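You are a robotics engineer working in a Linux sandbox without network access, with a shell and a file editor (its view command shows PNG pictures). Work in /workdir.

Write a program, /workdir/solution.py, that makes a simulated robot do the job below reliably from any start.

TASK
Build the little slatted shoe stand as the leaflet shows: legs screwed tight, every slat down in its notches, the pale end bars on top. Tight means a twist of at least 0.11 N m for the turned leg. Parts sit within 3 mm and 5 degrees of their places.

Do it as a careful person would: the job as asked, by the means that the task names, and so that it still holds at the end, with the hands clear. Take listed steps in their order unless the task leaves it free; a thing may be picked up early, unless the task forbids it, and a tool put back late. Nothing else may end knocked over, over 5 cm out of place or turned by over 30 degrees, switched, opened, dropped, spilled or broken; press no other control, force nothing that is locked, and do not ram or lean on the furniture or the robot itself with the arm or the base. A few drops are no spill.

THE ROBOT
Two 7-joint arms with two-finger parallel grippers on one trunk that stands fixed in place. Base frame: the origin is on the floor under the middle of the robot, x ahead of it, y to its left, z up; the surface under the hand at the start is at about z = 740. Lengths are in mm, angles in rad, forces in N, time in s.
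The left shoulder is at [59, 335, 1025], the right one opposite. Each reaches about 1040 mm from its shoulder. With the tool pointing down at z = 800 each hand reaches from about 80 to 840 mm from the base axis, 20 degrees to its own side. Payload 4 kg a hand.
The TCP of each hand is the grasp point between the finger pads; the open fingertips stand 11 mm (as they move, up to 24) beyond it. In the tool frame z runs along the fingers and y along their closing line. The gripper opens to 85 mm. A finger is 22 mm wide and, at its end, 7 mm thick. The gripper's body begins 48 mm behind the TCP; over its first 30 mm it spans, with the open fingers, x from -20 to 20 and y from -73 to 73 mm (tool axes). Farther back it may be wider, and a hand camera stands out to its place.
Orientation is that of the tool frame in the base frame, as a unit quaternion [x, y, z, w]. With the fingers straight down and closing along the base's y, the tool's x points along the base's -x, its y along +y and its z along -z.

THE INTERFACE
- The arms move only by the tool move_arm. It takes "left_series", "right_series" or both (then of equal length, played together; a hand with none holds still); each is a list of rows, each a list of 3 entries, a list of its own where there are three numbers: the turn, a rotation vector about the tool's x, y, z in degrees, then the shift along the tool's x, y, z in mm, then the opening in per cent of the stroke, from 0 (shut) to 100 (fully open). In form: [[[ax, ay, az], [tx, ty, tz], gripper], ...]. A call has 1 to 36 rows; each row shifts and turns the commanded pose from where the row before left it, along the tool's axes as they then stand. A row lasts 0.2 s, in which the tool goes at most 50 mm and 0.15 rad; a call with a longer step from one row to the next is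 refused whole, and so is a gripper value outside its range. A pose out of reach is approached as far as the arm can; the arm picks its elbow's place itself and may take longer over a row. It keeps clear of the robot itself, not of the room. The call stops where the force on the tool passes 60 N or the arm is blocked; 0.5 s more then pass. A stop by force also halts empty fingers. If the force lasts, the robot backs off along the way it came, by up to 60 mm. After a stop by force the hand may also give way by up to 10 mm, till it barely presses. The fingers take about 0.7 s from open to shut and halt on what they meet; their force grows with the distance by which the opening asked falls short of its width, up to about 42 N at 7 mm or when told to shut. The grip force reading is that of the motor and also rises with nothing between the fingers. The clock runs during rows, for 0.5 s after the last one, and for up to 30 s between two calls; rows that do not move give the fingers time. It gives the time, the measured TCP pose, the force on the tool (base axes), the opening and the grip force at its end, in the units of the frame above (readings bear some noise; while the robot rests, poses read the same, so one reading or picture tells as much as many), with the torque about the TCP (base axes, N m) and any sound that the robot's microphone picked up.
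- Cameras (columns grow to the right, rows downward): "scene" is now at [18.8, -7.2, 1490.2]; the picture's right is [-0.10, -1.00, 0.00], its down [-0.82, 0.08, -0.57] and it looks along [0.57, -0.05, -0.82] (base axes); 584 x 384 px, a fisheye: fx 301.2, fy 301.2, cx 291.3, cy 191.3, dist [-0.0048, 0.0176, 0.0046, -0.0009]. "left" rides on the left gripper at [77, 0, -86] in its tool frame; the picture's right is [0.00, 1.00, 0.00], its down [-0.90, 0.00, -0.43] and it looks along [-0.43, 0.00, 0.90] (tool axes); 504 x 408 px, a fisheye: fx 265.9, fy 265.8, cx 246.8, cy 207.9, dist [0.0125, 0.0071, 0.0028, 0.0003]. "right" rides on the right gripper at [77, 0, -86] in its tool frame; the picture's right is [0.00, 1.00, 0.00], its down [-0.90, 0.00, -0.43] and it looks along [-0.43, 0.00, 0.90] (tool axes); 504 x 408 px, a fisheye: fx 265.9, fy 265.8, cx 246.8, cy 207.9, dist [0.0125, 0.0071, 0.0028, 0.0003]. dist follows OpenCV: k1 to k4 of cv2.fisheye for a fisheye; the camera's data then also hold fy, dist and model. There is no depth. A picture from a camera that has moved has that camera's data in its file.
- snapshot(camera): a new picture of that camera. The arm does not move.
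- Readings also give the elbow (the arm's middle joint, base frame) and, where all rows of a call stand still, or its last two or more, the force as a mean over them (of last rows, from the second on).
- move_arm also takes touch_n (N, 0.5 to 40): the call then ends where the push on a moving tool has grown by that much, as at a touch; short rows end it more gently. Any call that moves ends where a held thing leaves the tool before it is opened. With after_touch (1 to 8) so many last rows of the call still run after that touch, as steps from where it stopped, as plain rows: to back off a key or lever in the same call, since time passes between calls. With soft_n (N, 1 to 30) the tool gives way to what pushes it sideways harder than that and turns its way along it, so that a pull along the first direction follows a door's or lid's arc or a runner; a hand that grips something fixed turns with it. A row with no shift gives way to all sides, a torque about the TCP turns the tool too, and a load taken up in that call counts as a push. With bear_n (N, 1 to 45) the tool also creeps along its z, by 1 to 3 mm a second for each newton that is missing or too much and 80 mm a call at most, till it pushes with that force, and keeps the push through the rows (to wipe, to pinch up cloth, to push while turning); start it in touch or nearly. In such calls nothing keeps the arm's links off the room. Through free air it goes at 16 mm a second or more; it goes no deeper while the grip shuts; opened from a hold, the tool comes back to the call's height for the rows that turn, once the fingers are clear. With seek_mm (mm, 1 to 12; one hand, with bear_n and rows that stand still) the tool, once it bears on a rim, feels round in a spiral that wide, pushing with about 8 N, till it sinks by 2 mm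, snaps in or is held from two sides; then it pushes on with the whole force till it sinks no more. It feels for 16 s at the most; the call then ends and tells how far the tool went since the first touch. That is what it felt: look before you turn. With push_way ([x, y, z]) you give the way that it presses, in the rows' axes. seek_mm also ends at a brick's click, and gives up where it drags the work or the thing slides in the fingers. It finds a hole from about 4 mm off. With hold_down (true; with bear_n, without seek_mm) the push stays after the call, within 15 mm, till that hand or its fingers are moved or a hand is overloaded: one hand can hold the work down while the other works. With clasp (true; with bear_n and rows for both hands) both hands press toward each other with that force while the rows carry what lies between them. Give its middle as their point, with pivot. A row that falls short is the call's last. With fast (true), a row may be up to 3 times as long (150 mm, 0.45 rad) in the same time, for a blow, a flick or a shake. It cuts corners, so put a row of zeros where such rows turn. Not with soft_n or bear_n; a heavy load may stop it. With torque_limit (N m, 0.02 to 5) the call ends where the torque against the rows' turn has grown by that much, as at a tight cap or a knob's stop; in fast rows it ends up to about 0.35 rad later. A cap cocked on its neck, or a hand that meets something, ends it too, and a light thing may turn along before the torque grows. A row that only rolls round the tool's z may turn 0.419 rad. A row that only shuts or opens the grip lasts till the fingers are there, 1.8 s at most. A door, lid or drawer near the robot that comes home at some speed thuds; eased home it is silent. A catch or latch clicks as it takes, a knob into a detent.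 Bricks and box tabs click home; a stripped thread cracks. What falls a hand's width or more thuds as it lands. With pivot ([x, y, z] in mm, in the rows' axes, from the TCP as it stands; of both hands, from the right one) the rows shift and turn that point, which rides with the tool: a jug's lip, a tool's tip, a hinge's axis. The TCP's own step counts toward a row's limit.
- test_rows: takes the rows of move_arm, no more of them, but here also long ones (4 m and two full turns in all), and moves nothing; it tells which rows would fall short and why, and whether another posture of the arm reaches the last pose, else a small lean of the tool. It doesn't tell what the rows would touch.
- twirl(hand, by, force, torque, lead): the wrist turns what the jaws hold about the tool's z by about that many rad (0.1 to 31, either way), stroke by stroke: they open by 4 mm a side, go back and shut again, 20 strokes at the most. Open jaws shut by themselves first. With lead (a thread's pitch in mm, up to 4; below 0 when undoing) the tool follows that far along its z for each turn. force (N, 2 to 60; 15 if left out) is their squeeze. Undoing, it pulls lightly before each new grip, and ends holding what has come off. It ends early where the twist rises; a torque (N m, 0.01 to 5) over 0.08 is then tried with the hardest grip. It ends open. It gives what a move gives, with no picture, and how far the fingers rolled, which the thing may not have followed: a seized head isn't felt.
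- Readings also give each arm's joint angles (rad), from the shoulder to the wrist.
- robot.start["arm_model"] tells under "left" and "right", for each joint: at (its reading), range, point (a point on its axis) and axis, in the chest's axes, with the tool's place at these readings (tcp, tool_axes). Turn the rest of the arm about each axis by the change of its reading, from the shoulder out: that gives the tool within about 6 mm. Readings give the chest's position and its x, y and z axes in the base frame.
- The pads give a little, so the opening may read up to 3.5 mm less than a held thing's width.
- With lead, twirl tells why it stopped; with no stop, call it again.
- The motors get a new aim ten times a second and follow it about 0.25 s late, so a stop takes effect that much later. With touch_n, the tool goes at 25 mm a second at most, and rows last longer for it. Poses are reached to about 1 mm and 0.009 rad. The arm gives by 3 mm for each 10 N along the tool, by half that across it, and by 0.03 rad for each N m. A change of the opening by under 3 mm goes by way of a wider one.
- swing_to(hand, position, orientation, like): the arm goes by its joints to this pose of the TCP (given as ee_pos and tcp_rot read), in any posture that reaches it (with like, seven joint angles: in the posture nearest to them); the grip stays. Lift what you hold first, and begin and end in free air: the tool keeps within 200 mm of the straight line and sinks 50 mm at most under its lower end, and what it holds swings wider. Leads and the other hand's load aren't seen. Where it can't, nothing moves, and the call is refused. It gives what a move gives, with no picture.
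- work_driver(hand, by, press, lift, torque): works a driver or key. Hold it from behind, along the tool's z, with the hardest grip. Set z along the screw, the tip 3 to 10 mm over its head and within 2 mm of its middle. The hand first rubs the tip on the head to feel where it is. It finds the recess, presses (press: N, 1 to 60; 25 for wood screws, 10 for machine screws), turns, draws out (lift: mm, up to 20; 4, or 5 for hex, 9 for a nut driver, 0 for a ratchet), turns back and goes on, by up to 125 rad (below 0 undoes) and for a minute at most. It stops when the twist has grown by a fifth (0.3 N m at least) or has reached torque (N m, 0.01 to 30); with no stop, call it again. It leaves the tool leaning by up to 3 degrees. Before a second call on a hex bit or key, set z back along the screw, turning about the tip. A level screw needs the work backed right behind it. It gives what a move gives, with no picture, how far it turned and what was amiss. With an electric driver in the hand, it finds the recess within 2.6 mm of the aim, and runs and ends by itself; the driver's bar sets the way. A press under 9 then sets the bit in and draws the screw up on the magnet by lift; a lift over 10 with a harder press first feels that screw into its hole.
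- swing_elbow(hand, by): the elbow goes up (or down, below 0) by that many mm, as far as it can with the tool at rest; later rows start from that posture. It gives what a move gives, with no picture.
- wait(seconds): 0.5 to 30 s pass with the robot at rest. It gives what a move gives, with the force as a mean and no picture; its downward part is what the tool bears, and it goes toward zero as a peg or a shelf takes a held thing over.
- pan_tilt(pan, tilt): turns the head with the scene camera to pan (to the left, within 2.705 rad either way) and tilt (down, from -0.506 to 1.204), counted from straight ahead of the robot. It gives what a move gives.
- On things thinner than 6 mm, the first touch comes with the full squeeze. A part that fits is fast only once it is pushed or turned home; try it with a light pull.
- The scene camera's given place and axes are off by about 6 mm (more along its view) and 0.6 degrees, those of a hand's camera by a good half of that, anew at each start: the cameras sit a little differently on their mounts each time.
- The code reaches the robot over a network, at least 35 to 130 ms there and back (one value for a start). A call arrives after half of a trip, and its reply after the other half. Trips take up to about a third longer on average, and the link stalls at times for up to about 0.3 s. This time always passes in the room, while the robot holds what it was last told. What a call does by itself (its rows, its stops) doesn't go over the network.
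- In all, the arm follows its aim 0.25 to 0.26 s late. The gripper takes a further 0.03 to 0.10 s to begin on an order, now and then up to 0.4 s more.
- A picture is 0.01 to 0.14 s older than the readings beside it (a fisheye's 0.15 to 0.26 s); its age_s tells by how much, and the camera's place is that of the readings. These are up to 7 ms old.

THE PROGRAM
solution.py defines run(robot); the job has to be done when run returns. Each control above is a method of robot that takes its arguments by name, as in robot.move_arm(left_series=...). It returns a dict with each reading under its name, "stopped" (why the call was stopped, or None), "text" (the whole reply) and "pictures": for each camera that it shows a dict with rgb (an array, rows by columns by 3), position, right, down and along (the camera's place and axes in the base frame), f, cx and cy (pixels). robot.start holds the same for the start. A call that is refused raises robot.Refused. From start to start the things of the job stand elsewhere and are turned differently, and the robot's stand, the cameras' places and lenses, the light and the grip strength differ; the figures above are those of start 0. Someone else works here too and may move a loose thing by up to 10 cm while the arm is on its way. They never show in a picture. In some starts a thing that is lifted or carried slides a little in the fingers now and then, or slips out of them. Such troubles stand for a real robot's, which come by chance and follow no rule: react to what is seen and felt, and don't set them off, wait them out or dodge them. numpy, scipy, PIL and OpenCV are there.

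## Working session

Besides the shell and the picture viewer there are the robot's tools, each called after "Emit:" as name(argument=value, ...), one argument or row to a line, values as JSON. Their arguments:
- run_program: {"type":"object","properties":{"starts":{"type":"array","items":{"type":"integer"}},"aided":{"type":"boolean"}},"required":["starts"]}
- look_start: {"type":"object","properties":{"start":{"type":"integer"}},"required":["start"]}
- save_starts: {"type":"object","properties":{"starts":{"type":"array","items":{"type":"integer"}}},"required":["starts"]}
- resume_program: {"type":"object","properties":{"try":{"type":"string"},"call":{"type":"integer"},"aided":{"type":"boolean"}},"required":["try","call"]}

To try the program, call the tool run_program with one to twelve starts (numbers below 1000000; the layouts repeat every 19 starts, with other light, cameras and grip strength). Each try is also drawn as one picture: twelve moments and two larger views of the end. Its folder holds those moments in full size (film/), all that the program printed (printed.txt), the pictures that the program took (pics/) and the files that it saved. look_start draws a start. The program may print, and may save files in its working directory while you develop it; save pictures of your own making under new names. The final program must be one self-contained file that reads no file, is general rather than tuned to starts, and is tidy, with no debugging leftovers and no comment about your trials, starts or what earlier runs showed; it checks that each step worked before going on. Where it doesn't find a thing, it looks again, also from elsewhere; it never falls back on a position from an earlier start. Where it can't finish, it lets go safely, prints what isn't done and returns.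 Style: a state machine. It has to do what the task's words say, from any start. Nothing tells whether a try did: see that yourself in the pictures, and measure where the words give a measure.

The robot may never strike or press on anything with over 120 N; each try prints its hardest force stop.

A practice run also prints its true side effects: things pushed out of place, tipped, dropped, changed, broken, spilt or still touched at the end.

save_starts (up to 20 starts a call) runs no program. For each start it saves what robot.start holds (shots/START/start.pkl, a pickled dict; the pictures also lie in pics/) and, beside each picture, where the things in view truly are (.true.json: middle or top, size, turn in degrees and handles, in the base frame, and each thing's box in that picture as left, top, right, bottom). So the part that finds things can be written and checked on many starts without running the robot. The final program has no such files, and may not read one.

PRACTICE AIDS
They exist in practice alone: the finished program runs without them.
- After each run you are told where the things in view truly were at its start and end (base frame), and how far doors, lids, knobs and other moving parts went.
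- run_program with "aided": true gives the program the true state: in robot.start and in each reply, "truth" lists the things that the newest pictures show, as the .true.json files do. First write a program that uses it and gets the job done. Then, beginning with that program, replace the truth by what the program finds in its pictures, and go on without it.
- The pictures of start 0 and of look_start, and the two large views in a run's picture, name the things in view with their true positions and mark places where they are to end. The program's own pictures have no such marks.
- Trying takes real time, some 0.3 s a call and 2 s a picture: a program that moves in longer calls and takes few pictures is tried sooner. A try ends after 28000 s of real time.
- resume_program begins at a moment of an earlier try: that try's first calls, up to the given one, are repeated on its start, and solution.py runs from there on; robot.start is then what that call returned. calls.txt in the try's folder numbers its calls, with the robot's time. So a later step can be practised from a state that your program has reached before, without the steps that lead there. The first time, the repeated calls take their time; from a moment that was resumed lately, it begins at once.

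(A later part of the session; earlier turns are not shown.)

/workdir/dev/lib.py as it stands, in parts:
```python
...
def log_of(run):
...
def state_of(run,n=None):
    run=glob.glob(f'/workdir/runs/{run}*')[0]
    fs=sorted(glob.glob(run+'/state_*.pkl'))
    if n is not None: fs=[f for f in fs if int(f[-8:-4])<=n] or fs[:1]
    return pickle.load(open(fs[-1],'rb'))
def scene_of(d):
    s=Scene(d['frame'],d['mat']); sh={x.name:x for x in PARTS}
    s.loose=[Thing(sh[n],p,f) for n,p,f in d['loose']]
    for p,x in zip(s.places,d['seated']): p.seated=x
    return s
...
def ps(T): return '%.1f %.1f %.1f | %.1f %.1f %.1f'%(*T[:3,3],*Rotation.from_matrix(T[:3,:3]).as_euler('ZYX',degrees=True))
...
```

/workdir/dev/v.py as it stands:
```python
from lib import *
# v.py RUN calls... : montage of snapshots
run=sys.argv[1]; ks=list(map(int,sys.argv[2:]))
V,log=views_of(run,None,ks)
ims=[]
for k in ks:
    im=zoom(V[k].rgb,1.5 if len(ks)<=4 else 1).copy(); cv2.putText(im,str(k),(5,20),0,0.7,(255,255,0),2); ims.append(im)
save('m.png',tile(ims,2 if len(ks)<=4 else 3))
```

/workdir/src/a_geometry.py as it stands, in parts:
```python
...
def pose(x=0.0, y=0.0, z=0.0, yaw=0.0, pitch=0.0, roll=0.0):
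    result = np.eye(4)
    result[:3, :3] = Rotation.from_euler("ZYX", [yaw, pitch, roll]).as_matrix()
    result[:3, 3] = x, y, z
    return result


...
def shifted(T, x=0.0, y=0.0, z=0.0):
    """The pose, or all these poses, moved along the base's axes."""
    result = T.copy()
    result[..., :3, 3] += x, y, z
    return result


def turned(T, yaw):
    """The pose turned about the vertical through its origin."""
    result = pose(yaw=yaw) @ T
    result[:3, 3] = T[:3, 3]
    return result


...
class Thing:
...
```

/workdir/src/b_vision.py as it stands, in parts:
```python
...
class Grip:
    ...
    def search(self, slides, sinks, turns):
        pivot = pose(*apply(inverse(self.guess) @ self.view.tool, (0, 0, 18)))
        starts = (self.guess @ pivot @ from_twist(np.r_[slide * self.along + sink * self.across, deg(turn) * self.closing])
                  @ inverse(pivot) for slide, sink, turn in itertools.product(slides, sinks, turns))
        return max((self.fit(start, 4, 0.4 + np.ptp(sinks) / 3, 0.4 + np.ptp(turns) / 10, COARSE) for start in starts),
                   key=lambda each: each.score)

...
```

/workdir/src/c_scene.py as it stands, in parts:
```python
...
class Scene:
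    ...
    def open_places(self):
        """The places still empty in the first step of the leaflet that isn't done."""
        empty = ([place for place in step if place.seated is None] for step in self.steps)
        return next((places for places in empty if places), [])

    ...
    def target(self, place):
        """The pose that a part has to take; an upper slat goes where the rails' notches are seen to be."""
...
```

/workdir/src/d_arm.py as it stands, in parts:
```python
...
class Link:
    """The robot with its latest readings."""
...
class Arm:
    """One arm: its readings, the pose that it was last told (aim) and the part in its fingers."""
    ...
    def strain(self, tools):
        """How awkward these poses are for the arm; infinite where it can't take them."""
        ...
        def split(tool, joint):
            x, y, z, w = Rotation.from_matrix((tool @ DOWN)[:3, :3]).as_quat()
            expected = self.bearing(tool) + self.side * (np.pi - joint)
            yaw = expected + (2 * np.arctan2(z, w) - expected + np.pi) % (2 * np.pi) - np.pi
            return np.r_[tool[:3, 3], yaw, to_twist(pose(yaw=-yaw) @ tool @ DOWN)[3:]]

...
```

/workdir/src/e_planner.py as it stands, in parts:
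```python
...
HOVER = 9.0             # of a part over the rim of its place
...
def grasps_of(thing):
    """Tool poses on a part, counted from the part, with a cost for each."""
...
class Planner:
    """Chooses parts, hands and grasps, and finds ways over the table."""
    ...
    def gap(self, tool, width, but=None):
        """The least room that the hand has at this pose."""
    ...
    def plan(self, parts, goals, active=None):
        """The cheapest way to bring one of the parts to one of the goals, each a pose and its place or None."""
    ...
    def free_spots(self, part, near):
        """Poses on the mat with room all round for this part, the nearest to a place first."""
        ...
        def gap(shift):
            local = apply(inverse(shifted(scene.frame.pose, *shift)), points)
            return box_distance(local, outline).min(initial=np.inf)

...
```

View /workdir/runs/010_start1/film.png

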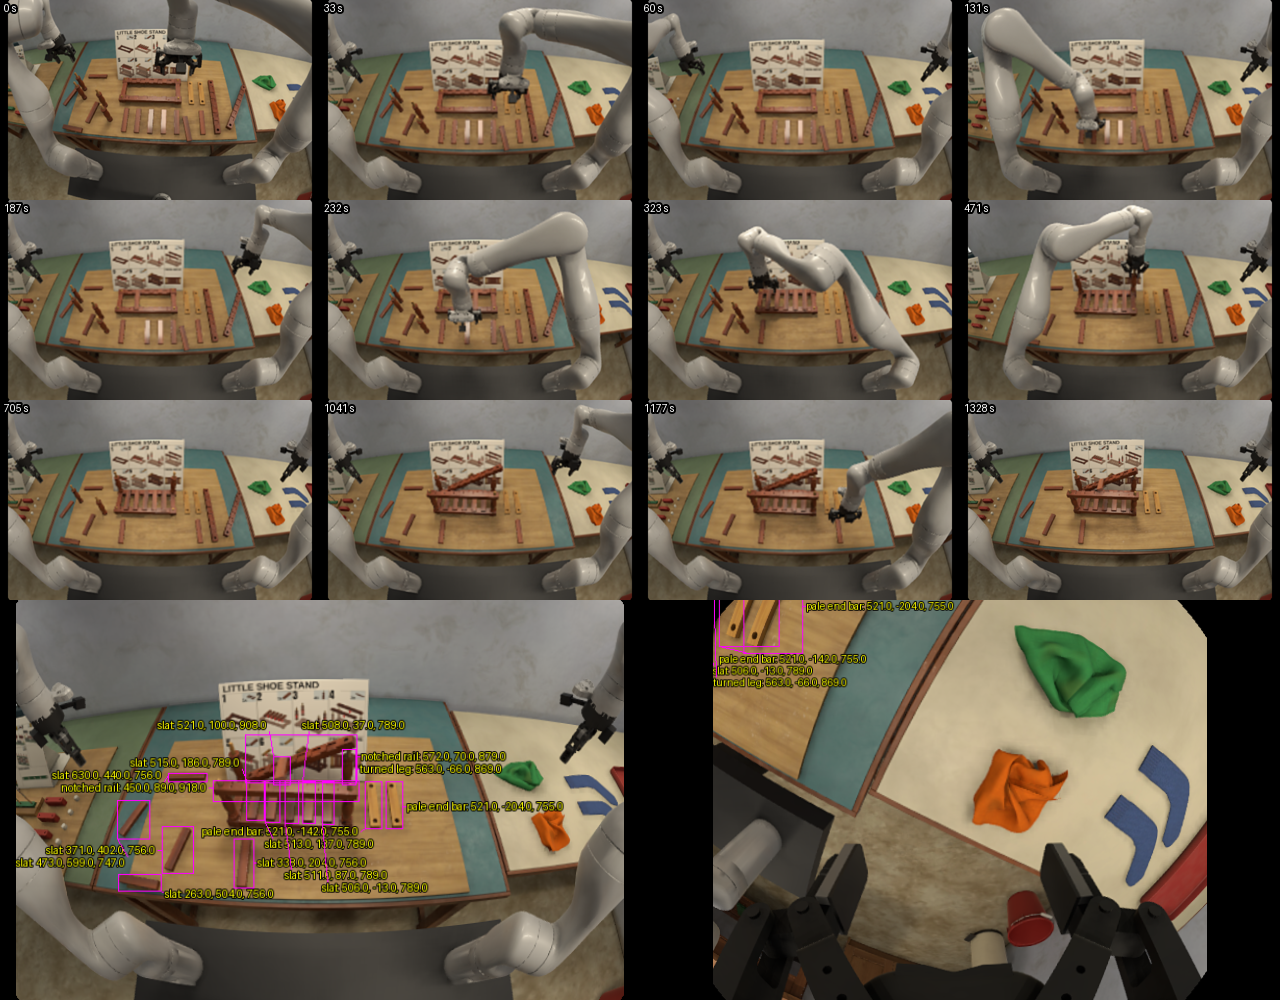

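```bash
cd /workdir; awk '/leg 3 is in/{f=1} /leg 2 is in/{f=0} f' runs/010_start1/debug.txt | grep -v "seat lower\|as_before" | cut -c1-175 | head -50; awk '/rail 1 is in/{f=1} /not in its place/{f=0} f' runs/010_start1/debug.txt | grep -v "seat lower" | cut -c1-220
```

```text
>> #215 leg 3 is in
== #215 t=568 real=542 choose 
== #215 t=568 real=542 look left leg -> leg 2 part 466.6 484.1 749.0 | 0.0 -0.0 0.0 grasp 0.0 0.0 122.0 | -150.0 -0.0 0.0 open 50
   #217 fit leg 0.93 n80 466.4 484.1 748.4 | 0.0 0.0 0.3  moved -0.25 -0.04 -0.56 | 0.32 0.01 0.00
   #217 fit leg 0.93 n81 466.5 483.6 749.0 | -0.0 0.0 0.0  moved 0.18 -0.43 0.00 | 0.03 0.01 -0.00
== #217 t=573 real=546 grasp 
   #220 feel False tool-goal [-0.96  0.63 -0.6 ] rot [-0.25 -0.07 -0.02] F [-0.2  0.6 -0.1] T [-0.01  0.   -0.02] z 870.4 stretch 458 q7 0/-20
== #222 t=582 real=551 measure 
   #223 measure 0.76 -2.0 -1.6 -121.5 | -0.0 0.4 -1.0 change -1.33 -2.12 0.00 | -0.79 0.32 0.00 mid [466.98 484.35 859.4 ] truth ([473.0, 599.0, 747.0], -113.0, [740.0, 754.0]
== #223 t=582 real=551 insert 
   #225 fit frame 0.83 n266 510.7 87.1 787.0 | 88.4 -0.0 0.0  moved -0.64 0.46 -0.00 | 0.00 -0.00 0.04
   #228 feel True tool-goal [ 1.45 -0.88 22.32] rot [0.33 0.21 0.1 ] F [ 0.6  0.7 -0.1] T [-0.03  0.    0.  ] z 929.8 stretch 458 q7 -11/-23
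   #230 fit frame 0.89 n282 510.6 87.1 787.0 | 88.3 -0.0 0.0  moved 0.04 0.17 -0.00 | 0.00 -0.00 -0.04
   #233 feel True tool-goal [ 0.13  0.03 22.62] rot [0.33 0.21 0.06] F [-0.5 -0.2 -0.1] T [ 0.04  0.04 -0.03] z 930.1 stretch 457 q7 -11/-23
== #235 t=598 real=566 measure 
   #237 measure 0.74 1.4 -1.0 -121.5 | 0.0 -1.2 -0.8 change 3.42 0.63 0.01 | 0.21 -1.55 -0.00 mid [465.83 483.8  859.76] truth ([473.0, 599.0, 747.0], -113.0, [740.0, 754.0])
== #237 t=603 real=570 insert 
   #239 fit frame 0.86 n291 510.8 87.1 787.0 | 88.4 -0.0 0.0  moved 0.01 -0.23 -0.00 | -0.00 -0.00 0.02
   #242 feel True tool-goal [ 0.11 -0.98 22.19] rot [0.1  0.33 0.08] F [-0.3  0.3  0.2] T [0.08 0.   0.  ] z 929.7 stretch 459 q7 -11/-22
   #244 fit frame 0.88 n286 510.7 87.0 787.0 | 88.4 -0.0 0.0  moved -0.10 0.11 -0.00 | 0.00 -0.00 0.03
   #247 feel True tool-goal [-0.1   0.03 22.39] rot [ 0.21 -0.02  0.11] F [-0.7  0.4  0.8] T [0.07 0.03 0.03] z 929.9 stretch 460 q7 -11/-22
== #249 t=619 real=585 measure 
   #251 measure 0.71 1.8 -0.6 -128.4 | 0.0 -1.2 -0.4 change 0.18 0.54 -6.85 | 0.43 -0.07 -0.00 mid [465.23 483.68 852.71] truth ([473.0, 599.0, 747.0], -113.0, [740.0, 754.0])
== #251 t=623 real=589 insert 
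   #253 fit frame 0.86 n307 510.6 86.9 787.0 | 88.3 -0.0 0.0  moved -0.13 0.11 -0.00 | 0.00 -0.00 -0.04
   #256 feel True tool-goal [-0.23 -0.01 15.43] rot [-0.02 -0.02  0.18] F [-1.1  0.   0.1] T [ 0.01 -0.01 -0.03] z 929.8 stretch 460 q7 -11/-22
   #258 fit frame 0.87 n312 510.7 87.0 786.9 | 88.4 -0.0 0.0  moved 0.06 -0.14 -0.00 | 0.00 -0.00 0.03
   #261 feel True tool-goal [ 0.12 -0.14 15.32] rot [-0.01 -0.02  0.21] F [-0.4 -0.3  0.3] T [ 0.02  0.03 -0.04] z 929.7 stretch 461 q7 -11/-22
   #263 fit frame 0.87 n309 510.8 87.0 786.9 | 88.4 -0.0 0.0  moved 0.08 -0.12 -0.00 | 0.00 -0.00 0.00
   #266 feel True tool-goal [-0.29  0.29 15.52] rot [-0.01 -0.02  0.21] F [-0.7 -0.4 -0.5] T [ 0.01  0.03 -0.02] z 929.9 stretch 460 q7 -11/-22
   #268 fit frame 0.86 n298 510.6 87.0 786.9 | 88.4 -0.0 0.0  moved -0.08 0.25 -0.00 | 0.00 -0.00 -0.02
   #271 feel True tool-goal [-0.99 -0.87 15.51] rot [ 0.1  -0.14  0.19] F [-0.1  0.2  0.7] T [0.03 0.05 0.01] z 929.9 stretch 460 q7 -12/-22
   #273 fit frame 0.86 n305 510.8 86.9 786.9 | 88.4 -0.0 0.0  moved -0.03 -0.25 -0.00 | -0.00 -0.00 0.01
   #276 feel True tool-goal [ 0.39 -0.42 15.41] rot [-0.01 -0.03  0.2 ] F [-0.6  0.5  0.7] T [ 0.   -0.02  0.03] z 929.8 stretch 461 q7 -12/-22
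>> #277 insert: leg 2 doesn't go in
== #277 t=660 real=623 recover 
== #277 t=660 real=623 set_down 
   #279 feel True tool-goal [-0.44  0.17  5.62] rot [ 0.01 -0.18 -0.22] F [-0.4  0.2  0.2] T [ 0.01 -0.03 -0.02] z 877.0 stretch 438 q7 81/79
>> #282 a leg is set down to be taken anew
   #283 fit leg 0.11 n90 462.2 325.6 749.3 | 90.2 2.1 2.5  moved 1.98 3.11 0.65 | 2.49 2.31 -0.01
>> #283 set_down: the leg did not stay where it was put
== #283 t=670 real=633 recover 
== #283 t=670 real=633 survey 
   #310 fit frame 0.90 n1157 511.2 87.3 786.9 | 88.4 -0.0 0.0  moved 0.35 -0.33 -0.00 | 0.00 0.01 0.04
   seat leg 3 True -0.23 0.15 0.32 | -0.00 0.16 0.00
   seat leg 4 True -0.02 0.05 -0.00 | 0.19 0.20 -0.00
>> #310 loose: 6 x slat, 2 x leg, 2 x rail, 2 x end bar
== #310 t=720 real=671 choose 
== #310 t=720 real=671 look left leg -> leg 2 part 448.6 321.1 749.0 | 0.0 -0.0 -0.0 grasp 0.0 0.0 122.0 | -150.0 -0.0 0.0 open 50
   #313 fit leg 0.94 n81 448.5 321.2 748.7 | 0.0 0.1 0.3  moved -0.18 0.10 -0.30 | 0.28 0.14 -0.00
>> #367 rail 1 is in
== #367 t=1000 real=903 choose 
== #367 t=1000 real=904 look right rail -> rail 2 part 445.7 -417.2 759.6 | -30.4 1.8 3.0 grasp -4.2 0.0 21.5 | 180.0 10.0 0.0 open 52
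   #369 fit rail 0.80 n133 445.1 -418.1 758.9 | -30.5 3.4 3.0  moved -0.02 -1.13 -0.58 | -0.02 1.59 -0.16
== #369 t=1005 real=907 grasp 
   #372 feel False tool-goal [-2.48 -1.06 -0.45] rot [ 0.21 -0.2   0.18] F [-0.2  0.9  0.4] T [ 0.   -0.02  0.01] z 783.2 stretch 354 q7 -7/-27
== #374 t=1014 real=913 measure 
   #375 measure 0.68 -44.1 1.1 -30.2 | -179.7 9.4 0.1 change 43.55 -1.13 -0.69 | -0.00 -0.38 0.34 mid [ 481.13 -442.96  788.6 ] truth ([445.0, -420.0, 788.0], -30.0, [770.0, 805.0])
== #375 t=1014 real=914 insert 
   #377 as_before 0.74 -44.1 0.0 -30.2 | -180.0 9.4 0.0 change 0.00 0.00 0.00 | 0.00 0.00 0.00 mid [570.6   84.87 967.46] truth ([569.0, 42.0, 964.0], 88.0, [949.0, 979.0])
   #377 fit frame 0.94 n347 510.0 87.7 786.9 | 87.6 -0.0 0.0  moved -0.03 -0.29 -0.00 | 0.00 0.00 0.16
   #377 fit rail 1.00 n176 449.4 89.4 918.1 | -92.8 0.0 -0.3  moved -0.05 0.19 0.09 | -0.30 -0.01 -0.07
   seat rail 1 True 0.84 -0.72 0.09 | -0.30 -0.00 -0.33
   #380 feel False tool-goal [-0.28 -0.82  0.76] rot [ 0.06 -0.27  0.25] F [-0.1  0.1  0.9] T [-0.3   0.04  0.01] z 938.2 stretch 635 q7 47/45
== #380 t=1029 real=929 verify 
   #384 fit frame 0.91 n394 510.3 87.9 786.9 | 87.6 -0.0 0.0  moved 0.22 -0.32 -0.00 | 0.00 0.00 0.02
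   #384 fit rail 0.32 n128 570.8 84.9 919.2 | 86.8 0.4 -0.1  moved -0.40 -0.09 1.27 | -0.14 0.45 -0.80
>> #384 verify: rail 2 doesn't sit in its place
== #384 t=1033 real=933 recover 
== #384 t=1033 real=933 survey 
   #409 fit frame 0.83 n1194 510.0 88.4 786.9 | 87.5 -0.0 0.0  moved 0.48 0.33 -0.00 | 0.01 0.01 -0.13
```

```bash
cd /workdir/dev; OMP_NUM_THREADS=1 python v.py 010_start1 223 225 237 251 283 375; cd ..; grep -h "feel False" -A1 runs/010_start*/debug.txt | grep -B1 "verify\|screw" | grep feel | cut -c1-150
```

```text
   #380 feel False tool-goal [-0.28 -0.82  0.76] rot [ 0.06 -0.27  0.25] F [-0.1  0.1  0.9] T [-0.3   0.04  0.01] z 938.2 stretch 635 q7 47/45
   #338 feel False tool-goal [-0.16  0.18  5.27] rot [-0.26 -0.07 -0.18] F [-3.  0.  5.] T [0.04 0.16 0.07] z 938.9 stretch 674 q7 53/49
   #286 feel False tool-goal [1.14 0.2  3.25] rot [-0.1  -0.04  0.18] F [-0.5 -1.4  3.1] T [0.06 0.04 0.03] z 936.6 stretch 646 q7 -124/-145
   #303 feel False tool-goal [-0.12  0.7   3.13] rot [-0.07 -0.02  0.09] F [ 1.7 -0.1  0.8] T [-0.04  0.02  0.07] z 939.6 stretch 686 q7 52/47
   #273 feel False tool-goal [0.05 1.28 6.25] rot [-0.14  0.01 -0.11] F [-1.   0.7 10.6] T [-0.09  0.13 -0.02] z 940.0 stretch 556 q7 42/41
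```

View /workdir/view/m.png

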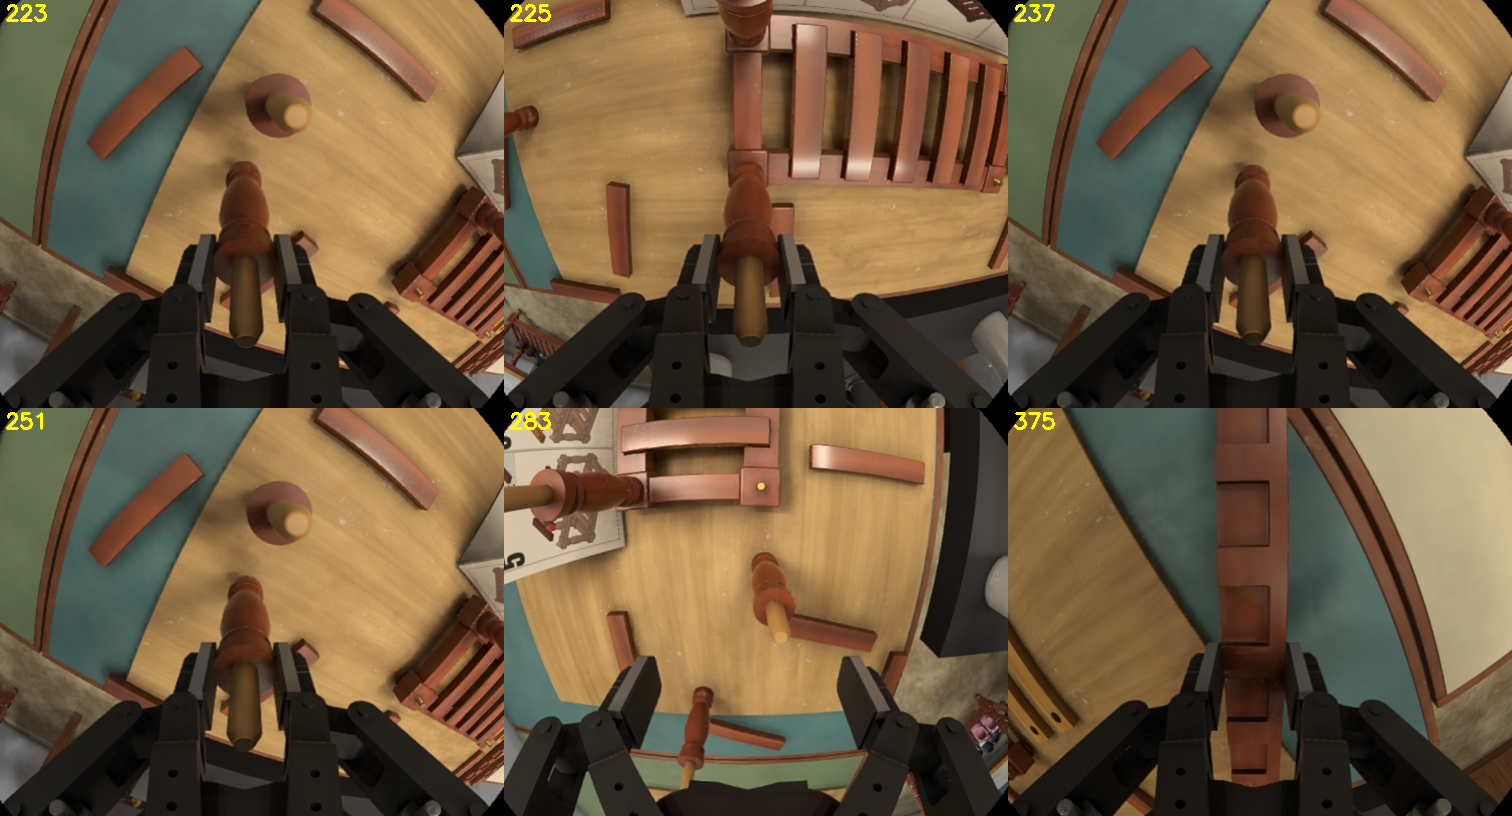

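```bash
cd /workdir; cat > dev/s.py <<'E'
import sys,re,glob
# s.py RUNGLOB [filter]: one line for each part handled
flt=sys.argv[2] if len(sys.argv)>2 else ''
for run in sorted(glob.glob('/workdir/runs/%s*'%sys.argv[1])):
    out=[];st=''
    for l in open(run+'/debug.txt'):
        m=re.match(r'== #(\d+) t=(\d+) real=\d+ (\w+)(.*)',l)
        if m:
            st=m.group(3)
            if st=='look':
                x=re.match(r' (\w+) (.*?) -> (.*?) part .* grasp (\S+) \S+ \S+ \| \S+ (\S+)',m.group(4)); t=x.group(3)
                out.append('%s #%s %s %s o%.0f l%.0f'%(run[-2:],m.group(1),x.group(1)[0],t if t[0].isalpha() else x.group(2)+'>spot',float(x.group(4)),float(x.group(5))))
            continue
        if not out: continue
        m=re.match(r'\s+#\d+ measure (\S+) .* change (\S+) (\S+) (\S+) \| (\S+) (\S+) (\S+)',l)
        if m: out[-1]+=' M%s(%.1f,%.1f,%.1f,%.0f)'%(m.group(1)[1:],*map(float,m.group(2,3,4,6)))
        m=re.match(r'\s+#\d+ feel (\w+) tool-goal \[\s*(\S+)\s+(\S+)\s+([^\]\s]+)',l)
        if m and st=='insert': out[-1]+=' %s%.1f'%('' if m.group(1)=='True' else '!',float(m.group(4))-3)
        m=re.match(r'\s+#\d+ fit (?!frame)(\w+|end bar) (\d\S+) n(\d+) .* moved (\S+) (\S+) (\S+) \| (\S+) (\S+) (\S+)',l)
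        if m and st=='verify': out[-1]+=' V%s(%.1f,%.1f,%.1f|%.1f,%.1f,%.1f)'%(m.group(2)[1:],*map(float,m.groups()[3:]))
        if l.startswith('>>') and ' is in' not in l and 'loose' not in l: out[-1]+=' >>'+l.split(' ',2)[2].strip()[:34]
    for o in out:
        if re.search(flt,o): print(o[:260])
E
python dev/s.py 010
```

```text
t1 #49 l lower slat 4 o12 l-0 M.91(-0.9,0.7,0.1,0) 0.2 V.87(0.2,-0.1,2.1|0.1,0.8,-0.6) >>verify: lower slat 4 doesn't sit i
t1 #93 r lower slat 2 o12 l-0 M.99(0.6,-0.2,0.2,0) 0.3 V.87(-0.5,-0.1,-0.4|-0.2,-1.0,0.5)
t1 #110 r lower slat 3 o12 l-0 M.93(0.3,0.2,0.3,-0) 3.9 0.3 V.88(-0.8,-0.4,-0.9|0.1,1.7,0.3)
t1 #132 r lower slat 1 o-12 l-0 M.96(0.1,-1.4,0.1,-0) 3.5 0.2 V.90(-0.5,0.2,1.1|0.1,-2.0,0.2)
t1 #154 r lower slat 5 o-12 l-0 M.98(-0.6,-1.0,-0.0,-0) -0.1 V.84(0.5,0.7,0.9|0.1,-0.5,0.8)
t1 #171 l leg 4 o0 l-0 M.72(-0.3,-0.0,1.9,-0) 14.9 6.1 V.86(-0.2,-0.1,-0.1|-0.1,0.1,0.0)
t1 #196 l leg 3 o0 l-0 M.78(0.5,-0.1,0.0,0) 1.3 V.85(-0.3,0.2,0.1|-0.1,0.2,0.0)
t1 #215 l leg 2 o0 l-0 M.76(-1.3,-2.1,0.0,0) 19.3 19.6 M.74(3.4,0.6,0.0,-2) 19.2 19.4 M.71(0.2,0.5,-6.8,-0) 12.4 12.3 12.5 12.5 12.4 >>insert: leg 2 doesn't go in >>a leg is set down to be taken anew >>set_down: the leg did not stay whe
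t1 #310 l leg 2 o0 l-0 M.84(-0.5,-0.5,0.0,0) 4.1 V.92(-0.4,0.3,0.0|-0.1,0.1,-0.0)
t1 #330 l leg 1 o0 l-0 M.85(-0.9,-0.0,0.0,0) 4.3 V.95(0.1,0.4,0.3|-0.1,0.1,-0.0)
t1 #349 r rail 1 o22 l-0 M.86(-0.3,-1.2,0.0,0) 0.3 V.90(0.9,-0.5,1.1|0.1,-0.1,-0.3)
t1 #367 r rail 2 o-4 l10 M.68(43.5,-1.1,-0.7,-0) !-2.2 V.32(-0.4,-0.1,1.3|-0.1,0.5,-0.8) >>verify: rail 2 doesn't sit in its  >>lower slat 3 is not in its place
t1 #438 r lower slat 3 o12 l-0 M.88(0.2,-1.1,0.1,0) >>insert: the right arm: stopped in  >>a slat is set down to be taken ane
t1 #453 r lower slat 3 o12 l-0 M.67(-0.2,-0.0,-0.0,0) >>insert: the right arm: stopped in  >>a slat is set down to be taken ane
t1 #468 r lower slat 3 o12 l-0 M.63(-0.8,-0.1,-0.1,0) >>insert: the right arm: stopped in  >>a slat is set down to be taken ane
t1 #483 r lower slat 3 o12 l-0 M.65(-1.7,0.2,-0.1,0) >>insert: the right arm: stopped in  >>a slat is set down to be taken ane
t1 #498 r lower slat 3 o12 l-0 M.65(-1.7,-0.4,0.0,0) >>insert: the right arm: stopped in  124.4 >>not done: lower slat 3, rail 2, up
t3 #49 l lower slat 4 o12 l-0 M.92(0.1,-0.6,0.4,-0) 4.3 0.5 V.83(-0.5,-0.1,-0.8|-0.1,0.5,0.2)
t3 #71 l lower slat 1 o-12 l-0 M.96(-0.5,-0.0,0.1,-0) 3.7 4.2 0.5 V.96(0.9,-0.6,-0.3|0.3,-0.9,0.2)
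t3 #98 l lower slat 5 o-12 l-0 M.97(-0.4,-0.1,0.3,-0) 0.4 V.94(0.5,0.8,0.2|-0.1,-0.9,-0.1)
t3 #115 l lower slat 2 o12 l-0 M.96(-0.0,-0.3,0.4,-0) 4.0 4.1 0.2 V.90(-0.7,-0.8,-1.0|0.2,0.2,-0.1)
t3 #142 l lower slat 3 o12 l-0
t3 #144 l lower slat 3 o12 l-0 M.90(-0.0,-0.6,0.2,-0) 0.7 V.88(-0.4,0.4,1.5|0.0,0.9,-0.3)
t3 #161 l leg 4 o0 l-0 M.90(-1.1,-0.1,0.0,0) 4.3 V.88(-0.1,0.1,-0.2|-0.0,0.4,-0.0)
t3 #180 l leg>spot o0 l-0 M.82(-0.2,0.5,0.0,0) >>a leg is set down to be taken anew
t3 #194 r leg 3 o0 l-0 M.83(-0.6,-0.1,0.0,1) 12.5 4.1 V.87(0.5,0.1,0.8|-0.3,0.1,0.0)
t3 #219 l leg 2 o-0 l-0 M.91(-0.5,-0.1,0.0,0) 12.8 3.8 V.89(-0.1,-0.0,-0.1|-0.1,0.3,0.0)
t3 #244 l leg 1 o0 l-0 M.87(-0.5,0.3,0.0,0) 13.1 4.2 V.94(0.1,0.6,1.1|0.0,0.1,-0.0)
t3 #268 r rail 1 o0 l-0 M.90(-0.1,0.2,0.2,-0) 37.6 38.7 0.4 V.90(-0.2,0.6,-0.3|0.4,0.1,-0.1)
t3 #296 r rail 2 o-22 l-0 M.86(-0.3,-0.0,-0.1,0) 36.6 36.6 36.5 37.5 37.7 M.84(-0.2,0.2,-0.2,0) 35.5 !2.3 V.93(-0.6,0.1,0.1|-0.0,0.3,-0.0)
t3 #342 r upper slat 1 o-12 l-0 M.99(-0.6,0.1,0.3,0) 4.3 4.5 0.4 V.90(0.7,0.1,0.6|0.1,-0.9,-0.3)
t3 #369 r upper slat 5 o12 l-0 >>grasp: the fingers shut at 0 mm, n >>lower slat 4 is not in its place
t3 #402 l upper slat 5 o12 l-0 M.90(0.4,-0.4,0.3,-0) 4.3 5.0 4.1 5.6 5.6 M.87(0.1,-0.2,0.1,-0) 4.6 4.9 0.4 V.82(-0.6,0.5,1.0|-0.1,0.3,-0.2)
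t3 #457 l upper slat 6 o-12 l-0 M.93(-0.8,-0.3,-0.1,0) 4.4 0.4 V.86(0.5,0.3,0.5|0.1,-0.6,0.5)
t3 #479 l upper slat 4 o-12 l-0 M.88(-0.5,-0.6,0.0,-0) 0.4 V.89(0.4,0.1,-1.1|0.1,-2.7,0.3)
t3 #496 r upper slat 2 o-12 l-0 M.99(0.0,-0.1,0.2,0) 4.2 4.9 0.6 V.90(0.1,-0.8,-1.6|-0.0,-0.8,0.0)
t3 #524 l upper slat 3 o0 l-0 M.68(-1.2,-0.5,0.0,0) 4.7 0.3 V.85(0.3,-0.5,-0.6|-0.1,-1.3,0.1)
t3 #547 r end bar 1 o-0 l-0 M.91(0.3,-0.1,0.2,0) 0.6 V.98(-0.3,-0.1,0.6|0.1,0.0,0.1) >>no end bar can be brought to its p >>no end bar can be brought to its p >>no end bar can be brought to its p >>not done: end bar 2
t6 #49 l lower slat 5 o-12 l-0 M.00(-0.4,0.4,0.1,-0) 0.1 V.94(0.4,-0.1,0.5|-0.2,-1.3,-0.7)
t6 #66 l lower slat 4 o12 l-0 M.91(-0.1,0.0,0.1,-0) 0.7 V.90(0.6,0.2,2.2|-0.1,1.3,-0.5) >>verify: lower slat 4 doesn't sit i
t6 #108 r lower slat 2 o12 l-0 M.93(0.1,-0.1,0.1,-0) 4.4 -0.0 V.83(-0.5,0.3,-0.4|-0.0,-0.2,-0.2)
t6 #130 r lower slat 1 o12 l-0 M.96(0.6,-0.1,0.0,-0) 3.5 -0.0 V.87(-0.5,-0.5,-0.2|-0.2,2.1,0.3)
t6 #152 r lower slat 3 o12 l-0 M.88(-0.3,0.2,0.1,0) -0.2 V.84(0.3,-0.3,1.5|0.0,1.2,-0.7)
t6 #169 l leg 4 o0 l-0 M.90(-0.4,-0.5,0.0,0) 3.9 V.82(-0.3,-0.1,0.1|0.0,0.3,-0.0)
t6 #189 l leg>spot o0 l-0 M.82(-0.2,-0.2,0.0,0) >>a leg is set down to be taken anew
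t6 #203 r leg 3 o0 l-0 M.92(-0.2,-0.3,0.0,0) 3.5 V.69(0.3,0.1,-0.3|-0.1,-0.1,0.0)
t6 #223 l leg 2 o0 l-0 M.88(-0.6,-0.4,0.0,0) 4.0 V.77(-0.2,0.1,0.1|-0.0,0.1,0.0)
t6 #243 l leg 1 o0 l-0 M.85(0.1,-0.3,0.0,0) 13.1 13.1 4.3 V.92(-0.1,0.2,0.2|-0.0,0.1,0.0)
t6 #272 r rail 1 o0 l-0 M.85(-0.3,0.4,-0.1,0) !0.2 V.83(0.0,0.5,-0.2|0.3,0.4,-0.2)
t6 #290 r rail 2 o-26 l10 M.80(-0.2,0.2,-0.1,0) !0.1 V.94(1.2,0.7,-0.0|-0.1,0.4,0.1)
t6 #307 r upper slat 1 o12 l-0 M.96(-0.1,0.1,0.0,-0) 0.5 V.87(-0.3,-0.6,1.6|-0.2,0.6,0.0)
t6 #324 r upper slat 2 o12 l-0 M.00(0.8,-0.7,0.1,0) 0.4 V.90(0.4,-0.5,-0.7|0.2,-2.2,0.0)
t6 #341 r upper slat 3 o-12 l-0 M.00(-0.3,0.6,0.1,-0) 4.0 0.4 V.89(0.4,-0.4,-0.7|0.2,-2.1,-0.2)
t6 #363 l upper slat 6 o-12 l-0 M.92(-0.4,0.2,-0.1,0) 0.6 V.92(0.7,0.3,-0.8|-0.1,-2.4,-0.0)
t6 #381 l upper slat 5 o-12 l-0 M.98(-0.0,-0.2,0.2,0) 0.6 V.90(0.8,-0.5,1.5|0.3,0.2,0.1)
t6 #398 l upper slat 4 o12 l-0 M.96(-0.1,0.0,0.2,0) 4.5 4.4 0.4 V.86(-0.0,-0.3,1.6|-0.1,0.6,0.4)
t6 #425 r end bar 1 o0 l-0 M.81(-1.0,0.4,-0.1,0) 0.3 V.86(-1.0,0.3,0.5|-0.0,-0.4,-0.4) >>no end bar can be brought to its p >>leg 4 is not in its place >>no leg can be brought to its place >>no leg can be brought to its place >>not done: leg 4, end bar 2
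t9 #49 l lower slat 5 o12 l-0 M.90(-0.1,0.2,0.3,-0) 4.1 0.5 V.89(-0.2,0.1,-1.0|0.0,0.0,0.5)
t9 #71 l lower slat 4 o12 l-0 M.91(-0.2,-0.0,0.3,-0) 0.5 V.89(-0.2,0.4,-0.1|0.0,-0.3,-0.4)
t9 #88 l lower slat 1 o12 l-0 M.93(-0.2,0.1,0.4,-0) 0.5 V.90(-0.6,-0.3,-1.5|-0.1,0.2,0.4)
t9 #105 l lower slat 2 o12 l-0 M.91(-0.0,0.0,0.3,-0) 5.1 0.6 V.92(-0.5,-0.4,-0.8|0.1,1.8,0.3)
t9 #127 l lower slat 3 o12 l-0 M.96(-0.3,-0.1,0.3,-0) 0.5 V.85(-0.4,-0.3,-1.6|0.3,0.3,-0.0)
t9 #144 l leg 4 o0 l-0 M.93(-0.1,-1.2,0.0,0) 4.0 V.88(-0.0,-0.4,-0.4|-0.1,0.0,-0.0)
t9 #163 l leg>spot o0 l-0 M.93(-0.3,0.2,0.0,0) >>a leg is set down to be taken anew
t9 #177 r leg 3 o0 l-0 M.85(-0.1,-0.1,0.0,0) 4.1 V.88(-0.7,0.1,0.7|-0.0,-0.0,0.0)
t9 #197 l leg 2 o-0 l-0 M.69(-0.2,-0.3,0.0,0) 4.0 V.84(0.0,-0.1,-0.3|-0.3,0.0,-0.0)
t9 #217 l leg 1 o0 l-0 M.92(-0.5,-0.0,0.0,0) 12.8 4.0 V.95(-0.1,0.7,1.3|0.0,0.0,-0.0)
t9 #241 r rail 2 o0 l-0 M.90(0.0,-0.5,0.1,0) 0.4 V.94(-0.3,-1.1,0.3|0.3,0.3,0.1)
t9 #259 r rail 1 o-0 l-0 M.84(-0.0,0.4,-0.2,0) 1.3 !3.2 V.90(0.1,0.5,0.7|0.2,-0.1,0.2)
t9 #277 r upper slat 6 o-12 l-0 M.95(-0.1,-0.5,0.3,0) 0.9 V.77(-0.6,-0.1,0.3|0.1,-1.1,0.0)
t9 #294 r upper slat 5 o-12 l-0 M.99(-0.2,0.5,0.2,0) 0.7 V.91(0.6,0.6,-1.6|0.0,1.1,0.0)
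t9 #311 r upper slat 1 o0 l-0 >>grasp: the fingers met something o
t9 #342 l upper slat 4 o12 l-0 M.86(0.3,0.7,0.1,-0) 0.8 V.87(-0.5,0.4,-1.9|-0.2,-1.6,0.3)
t9 #359 l upper slat 2 o12 l-0 M.83(-0.2,-0.1,0.0,0) 0.5 V.89(-0.2,0.5,-0.4|-0.1,0.3,-0.0)
t9 #376 l upper slat 3 o12 l-0 M.97(-1.9,-0.3,0.2,-0) 0.3 V.92(-0.3,0.6,0.4|0.0,2.0,0.1)
t9 #393 l upper slat 1 o24 l-0 M.98(-1.0,0.7,0.3,-0) 0.7 V.89(0.8,-0.1,-0.7|-0.2,0.1,0.3)
t9 #410 r end bar 1 o0 l-0 M.86(0.8,-0.6,0.4,0) 15.1 0.6 V.95(-0.6,0.9,0.3|-0.1,-0.7,-0.3) >>no end bar can be brought to its p >>no end bar can be brought to its p >>no end bar can be brought to its p >>not done: end bar 2
```

```bash
cd /workdir/dev; cat t11.py | head -30; cat > t16.py <<'E'
from lib import *
class R: pass
run=sys.argv[1]; d=state_of(run,int(sys.argv[2])); s=scene_of(d)
r=R(); r.start=log_of(run)[0][2]; link=Link(r); arms=[Arm(link,'right'),Arm(link,'left')]; P=Planner(s,arms)
pl=s.open_places(); parts=[t for t in s.loose if t.shape is pl[0].shape]; goals=[(s.target(p),p) for p in pl]
print([p.name for p in pl],[ps(t.pose) for t in parts],[ps(g) for g,_ in goals])
part=parts[0]; tgt=goals[0][0]
for arm in arms:
    G,c=grasps_of(part)
    for turn in part.shape.turns:
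        puts=shifted(turned(tgt,turn)@G,z=HOVER+pl[0].depth); st=arm.strain(puts); ok=np.flatnonzero(st<np.inf)
        print(arm.name,turn,'pick ok',(arm.strain(part.pose@G)<np.inf).sum(),'put ok',len(ok),'best gaps',sorted([round(P.gap(turned(tgt,turn)@G[i],33,part),1) for i in ok[::3]])[-3:])
middle=tgt[:3,3]; near=np.array([middle[0]-170,middle[1]/2])
for spot in P.free_spots(part,near)[:120:6]:
    P.known={}
    a=P.plan([part],[(spot,None)]); b=P.plan([Thing(part.shape,spot)],goals); print(ps(spot),a and a.arm.name,b and b.arm.name)
E
OMP_NUM_THREADS=1 timeout 500 python t16.py 010_start3 566
```

```text
from lib import *
import lib
# offline: plan the whole job on the detected scenes
class FakeRobot:
    Refused=Exception
    def __init__(s,start): s.start=start
for i in map(int,sys.argv[1:]):
    F,m=pickle.load(open(f'cal{i}.pkl','rb')); M,L=pickle.load(open(f'sc{i}.pkl','rb')); F[2,3]=786
    b=Builder(FakeRobot(pickle.load(open(f'/workdir/shots/{i}/start.pkl','rb'))))
    b.scene=s=Scene(F,M); b.planner=Planner(s,b.arms); sh={x.name:x for x in PARTS}; s.loose=[Thing(sh[n],p) for n,p in L]; b.first_frame=F.copy()
    print('start',i)
    for k in range(40):
        t0=time.time(); st=b.choose(); dt=time.time()-t0
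        if st is State.MAKE_ROOM: sh_=b.frame_shift(); print('  shift',sh_); s.frame.pose=shifted(s.frame.pose,*sh_); b.pulls+=1; continue
        if st is not State.LOOK: print(st); break
        p=b.plan; a=p.arm; b.active=a; pick=p.part.pose@p.grasp; put=turned(p.target,p.turn)@p.grasp
        a.aim=shifted(pick,z=30); a.held=Thing(p.part.shape,inverse(p.grasp)); s.loose.remove(p.part); a.opening=0
        b.link.readings[a.name+'_joint angles']=[0]*6+[a.roll_joint(a.aim)]; b.link.readings[a.name+'_width']=26
        t0=time.time()
        try: r=b.planner.route(a,shifted(put,z=HOVER+(p.place.depth if p.place else 0))); rs='n%d zmax %.0f'%(len(r),max(x[2,3] for x in r))
        except Mishap as e: rs='NO ROUTE'
        print('  %-5s %-13s from %4.0f %4.0f g %s op %2.0f st %3.0f %3.0f q7 %4.0f %4.0f %s  %.1fs %.1fs'%(a.name,p.place.name if p.place else '@%.0f,%.0f'%tuple(p.target[:2,3]),*p.part.pose[:2,3],ps(p.grasp@DOWN),p.opening,a.stretch(pick),a.stretch(put),np.degrees(a.roll_joint(pick)),np.degrees(a.roll_joint(put)),rs,dt,time.time()-t0))
        a.held=None
        if p.place: p.place.seated=p.place.pose
        else: s.loose.append(Thing(p.part.shape,s.laid(p.part.shape,pose(*p.target[:3,3],yaw_of(p.target)))))
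['end bar 2'] ['572.4 -241.9 755.5 | 0.1 0.0 -0.0'] ['577.0 133.3 935.5 | 176.6 0.0 -0.0']
right 0.0 pick ok 208 put ok 72 best gaps [np.float64(4.4), np.float64(4.4), np.float64(4.5)]
right 3.141592653589793 pick ok 208 put ok 72 best gaps [np.float64(4.5), np.float64(4.5), np.float64(4.5)]
left 0.0 pick ok 44 put ok 186 best gaps [np.float64(4.5), np.float64(4.5), np.float64(4.5)]
left 3.141592653589793 pick ok 44 put ok 186 best gaps [np.float64(4.5), np.float64(4.5), np.float64(4.5)]
416.8 72.5 755.5 | 90.1 -0.0 0.0 None left
391.8 102.5 755.5 | 90.1 -0.0 0.0 None left
416.9 12.5 755.5 | 90.1 -0.0 0.0 None left
391.8 132.5 755.5 | 90.1 -0.0 0.0 None left
416.9 -17.5 755.5 | 90.1 -0.0 0.0 None left
391.7 162.5 755.5 | 90.1 -0.0 0.0 None left
341.7 162.5 755.5 | 90.1 -0.0 0.0 None left
342.0 -47.5 755.5 | 90.1 -0.0 0.0 None left
416.6 222.5 755.5 | -179.9 -0.0 -0.0 None left
441.6 222.6 755.5 | 90.1 -0.0 0.0 None left
491.6 222.6 755.5 | -179.9 -0.0 -0.0 None left
391.6 252.5 755.5 | 90.1 -0.0 0.0 None left
341.6 252.5 755.5 | 90.1 -0.0 0.0 None left
342.1 -137.5 755.5 | 90.1 -0.0 0.0 None left
441.6 282.6 755.5 | -179.9 -0.0 -0.0 None left
541.6 252.7 755.5 | -179.9 -0.0 -0.0 None left
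516.6 282.7 755.5 | -179.9 -0.0 -0.0 None left
391.5 312.5 755.5 | -179.9 -0.0 -0.0 None left
466.5 312.6 755.5 | 90.1 -0.0 0.0 None left
591.6 252.7 755.5 | -179.9 -0.0 -0.0 None left
```

```bash
cd /workdir; awk '/rail 1 is in/{f=1} /rail 2 is in/{f=0} f' runs/010_start3/debug.txt | grep "feel\|fit frame\|as_before" | cut -c1-150; grep -B9 "not in its place" runs/010_start6/debug.txt | cut -c1-150;  grep -B3 -A3 "not in its place" runs/010_start3/debug.txt | cut -c1-150
```

```text
   #301 feel False tool-goal [-0.64  0.29  0.11] rot [ 0.1  -0.36 -0.02] F [-0.7 -0.5  0.1] T [0.03 0.   0.01] z 780.1 stretch 442 q7 12/-2
   #306 as_before 0.90 -22.2 -0.0 -20.4 | 180.0 -0.1 0.0 change 0.00 0.00 0.00 | 0.00 0.00 0.00 mid [628.07 -20.45 967.98] truth ([628.0, -21.0, 968.0
   #306 fit frame 0.91 n324 566.3 -17.4 787.0 | 86.8 -0.0 0.0  moved -0.07 1.37 0.00 | -0.00 -0.00 0.01
   #309 feel True tool-goal [ 0.17  0.91 39.6 ] rot [ 0.06 -0.35  0.08] F [-1.9  1.4 -2.1] T [-0.09  0.1   0.14] z 975.0 stretch 689 q7 54/49
   #311 as_before 0.90 -22.2 0.0 -20.4 | 180.0 -0.1 0.0 change 0.00 0.00 0.00 | 0.00 0.00 0.00 mid [626.97 -20.85 968.78] truth ([627.0, -21.0, 968.0]
   #311 fit frame 0.94 n322 567.0 -17.6 787.0 | 86.7 -0.0 0.0  moved -0.17 -0.71 0.00 | 0.00 -0.00 -0.18
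   #314 feel True tool-goal [-0.75  0.6  39.6 ] rot [-0.18 -0.1   0.06] F [ 0.9  2.5 -1.6] T [-0.01 -0.02  0.06] z 975.0 stretch 687 q7 54/49
   #316 as_before 0.92 -22.2 0.0 -20.4 | 180.0 -0.1 0.0 change 0.00 0.00 0.00 | 0.00 0.00 0.00 mid [627.17 -21.35 967.48] truth ([627.0, -22.0, 967.0]
   #316 fit frame 0.95 n318 567.0 -17.4 787.0 | 86.6 -0.0 0.0  moved 0.20 0.06 0.00 | -0.00 -0.00 -0.02
   #319 feel True tool-goal [-1.09  1.03 39.5 ] rot [ 0.07 -0.19 -0.04] F [-3.   0.2  0.3] T [0.07 0.11 0.04] z 974.9 stretch 688 q7 54/49
   #321 as_before 0.91 -22.2 0.0 -20.4 | 180.0 -0.1 0.0 change 0.00 0.00 0.00 | 0.00 0.00 0.00 mid [627.57 -22.35 968.68] truth ([628.0, -23.0, 969.0]
   #321 fit frame 0.94 n320 567.1 -17.7 787.0 | 86.6 -0.0 0.0  moved -0.24 -0.16 -0.00 | 0.00 -0.00 -0.05
   #324 feel True tool-goal [-0.82  0.93 40.5 ] rot [-0.01 -0.1  -0.08] F [-2.6  1.3 -0.9] T [ 0.03  0.05 -0.03] z 975.9 stretch 688 q7 54/49
   #326 as_before 0.92 -22.2 -0.0 -20.4 | 180.0 -0.1 0.0 change 0.00 0.00 0.00 | 0.00 0.00 0.00 mid [628.97 -22.65 968.58] truth ([629.0, -23.0, 968.0
   #326 fit frame 0.93 n320 567.0 -17.5 787.0 | 86.6 -0.0 0.0  moved 0.17 0.13 -0.00 | 0.00 -0.00 -0.00
   #329 feel True tool-goal [-0.59  0.65 40.7 ] rot [-0.18 -0.1  -0.01] F [ 0.1  2.5 -1.5] T [ 0.04 -0.02  0.02] z 976.1 stretch 688 q7 54/49
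   #334 as_before 0.93 -22.0 0.0 -20.7 | 180.0 -0.0 -0.0 change 0.00 0.00 0.00 | 0.00 0.00 0.00 mid [626.93 -20.59 967.82] truth ([627.0, -21.0, 968.0
   #334 fit frame 0.94 n319 567.1 -17.3 787.0 | 86.6 -0.0 0.0  moved 0.17 -0.04 -0.00 | 0.00 0.00 -0.01
   #337 feel True tool-goal [-0.26  0.28 38.47] rot [-0.02 -0.32 -0.1 ] F [-3.1  0.2 -1.9] T [-0.02  0.05  0.03] z 974.1 stretch 688 q7 54/49
   #338 feel False tool-goal [-0.16  0.18  5.27] rot [-0.26 -0.07 -0.18] F [-3.  0.  5.] T [0.04 0.16 0.07] z 938.9 stretch 674 q7 53/49
   #342 fit frame 0.94 n397 568.0 -17.5 787.0 | 86.7 -0.0 0.0  moved -0.09 -0.97 -0.00 | 0.00 -0.00 0.11
   #443 fit end bar 0.86 n85 558.8 -63.9 936.0 | 178.8 -0.4 -0.0  moved -1.00 0.27 0.45 | -0.04 -0.43 -0.38
   seat end bar 1 True -1.00 0.27 0.45 | -0.04 -0.43 -0.38
>> #443 end bar 1 is in
== #443 t=1123 real=1003 choose 
>> #443 no end bar can be brought to its place
== #443 t=1123 real=1010 survey 
   #468 fit frame 0.76 n723 560.1 86.0 787.0 | 89.2 0.0 -0.0  moved -0.30 0.01 0.00 | -0.00 -0.00 0.08
   seat leg 2 True 1.19 0.48 0.85 | 0.25 -0.37 0.00
   seat leg 4 False -0.20 0.12 2.02 | -0.15 0.13 -0.00
>> #468 leg 4 is not in its place
   seat lower slat 2 True 0.15 0.10 0.44 | 0.17 -0.37 0.36
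   seat lower slat 3 True 1.35 0.44 0.15 | 0.36 -0.45 0.35
   seat lower slat 4 False -4.27 0.56 0.11 | 0.03 -0.27 -0.01
>> #402 lower slat 4 is not in its place
   seat lower slat 5 True 1.24 0.14 -0.07 | 0.18 -0.85 0.66
   seat leg 1 True 0.07 0.21 1.54 | -0.09 -0.15 -0.00
   seat leg 2 True 0.21 0.69 0.72 | -0.11 0.02 -0.00
```

```bash
cd /workdir; grep -h -A2 "is set down" runs/010_start[369]/debug.txt | grep fit | cut -c1-140; cd dev; python - <<'E'
from lib import *
log=log_of('010_start1'); last={}
for k,(n,kw,r) in enumerate(log[:284]):
    last.update(r)
    if k in (220,221,222,224,228,276,277,278,279,280,281,282): print(k,n,last['left_ee_pos'],last['left_width'],last['left_gripper_force'],last['left_ft_force'],last['left_torque'],[l for l in r['text'].split('\n') if 'sound' in l or 'heard' in l])
import collections
c=collections.Counter()
for run in '1369':
    for n,kw,r in log_of('010_start'+run)[1:]:
        for l in r['text'].split('\n'):
            if not l.startswith(('left_','right_','chest','head','time')): c[''.join(x for x in l if not x.isdigit())[:110]]+=1
for l,n in c.most_common(): print(n,l)
E
```

```text
   #194 fit leg 0.92 n83 443.3 -75.7 748.6 | -179.7 0.3 0.0  moved -1.18 -0.13 -0.49 | 0.22 0.41 -0.00
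   #194 fit leg 0.92 n83 442.9 -75.7 749.0 | -179.7 0.0 0.0  moved 0.43 -0.05 0.00 | 0.00 0.02 -0.00
   #203 fit leg 0.90 n81 441.3 -36.0 748.3 | 150.0 0.0 -0.1  moved 0.64 -0.49 -1.34 | 0.12 -0.06 -0.00
   #203 fit leg 0.90 n81 441.5 -36.3 749.0 | 150.0 -0.0 -0.0  moved -0.23 0.16 -0.00 | -0.01 -0.00 0.00
   #177 fit leg 0.96 n86 390.8 -77.5 749.4 | -179.8 0.0 -0.2  moved -0.12 0.12 0.24 | -0.24 -0.02 0.00
   #177 fit leg 0.96 n86 390.7 -77.9 749.0 | -179.8 0.0 -0.0  moved 0.18 0.34 0.00 | -0.02 0.00 -0.00
220 move_arm [465.6, 484.2, 870.4] 50.1 0.1 [-0.2, 0.6, -0.1] [-0.01, 0.0, -0.02] []
221 move_arm [465.6, 484.2, 870.5] 29.0 43.8 [-0.7, 1.8, -0.9] [-0.02, 0.01, -0.04] []
222 move_arm [465.7, 483.6, 901.4] 29.0 44.6 [-0.4, 0.2, -0.7] [0.0, -0.02, -0.02] []
224 move_arm [453.6, 237.3, 930.5] 29.0 44.3 [-0.2, 0.2, -0.6] [0.03, -0.01, 0.0] []
228 move_arm [454.4, 236.2, 929.8] 29.0 44.3 [0.6, 0.7, -0.1] [-0.03, 0.0, 0.0] []
276 move_arm [457.2, 236.3, 929.8] 28.2 43.8 [-0.6, 0.5, 0.7] [0.0, -0.02, 0.03] []
277 move_arm [457.1, 236.5, 938.5] 28.2 43.7 [-1.0, 0.2, 0.2] [0.01, 0.0, -0.01] []
278 move_arm [465.9, 324.5, 885.9] 28.2 43.5 [0.0, 0.0, -0.4] [-0.01, 0.01, 0.02] []
279 move_arm [465.7, 324.2, 877.0] 28.2 44.1 [-0.4, 0.2, 0.2] [0.01, -0.03, -0.02] []
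280 move_arm [465.7, 324.2, 877.0] 33.2 0.1 [-0.2, -0.7, 1.0] [-0.02, -0.02, 0.04] []
281 move_arm [465.3, 323.1, 901.4] 33.2 0.0 [-0.4, 1.1, -0.2] [-0.06, -0.01, -0.03] []
282 move_arm [466.4, 323.9, 946.2] 85.0 0.0 [0.3, -0.2, -0.4] [0.0, -0.01, -0.02] []
814 left joints allow a turn about the tool's z of: [., -.]
662 right joints allow a turn about the tool's z of: [., -.]
594 taken
74 stopped in row  (left hand): the force on the tool changed by as much as was asked; the commanded pose now lie
55 stops so far: , the hardest at  N
45 stopped in row  (right hand): the force on the tool changed by as much as was asked; the commanded pose now li
32 fingers rolled: .
32 strokes: 
16 stopped: the twist at the wrist rose to the torque asked for
5 stopped in row  (right hand): the force on the tool passed its limit at  N (the readings are from after the st
```

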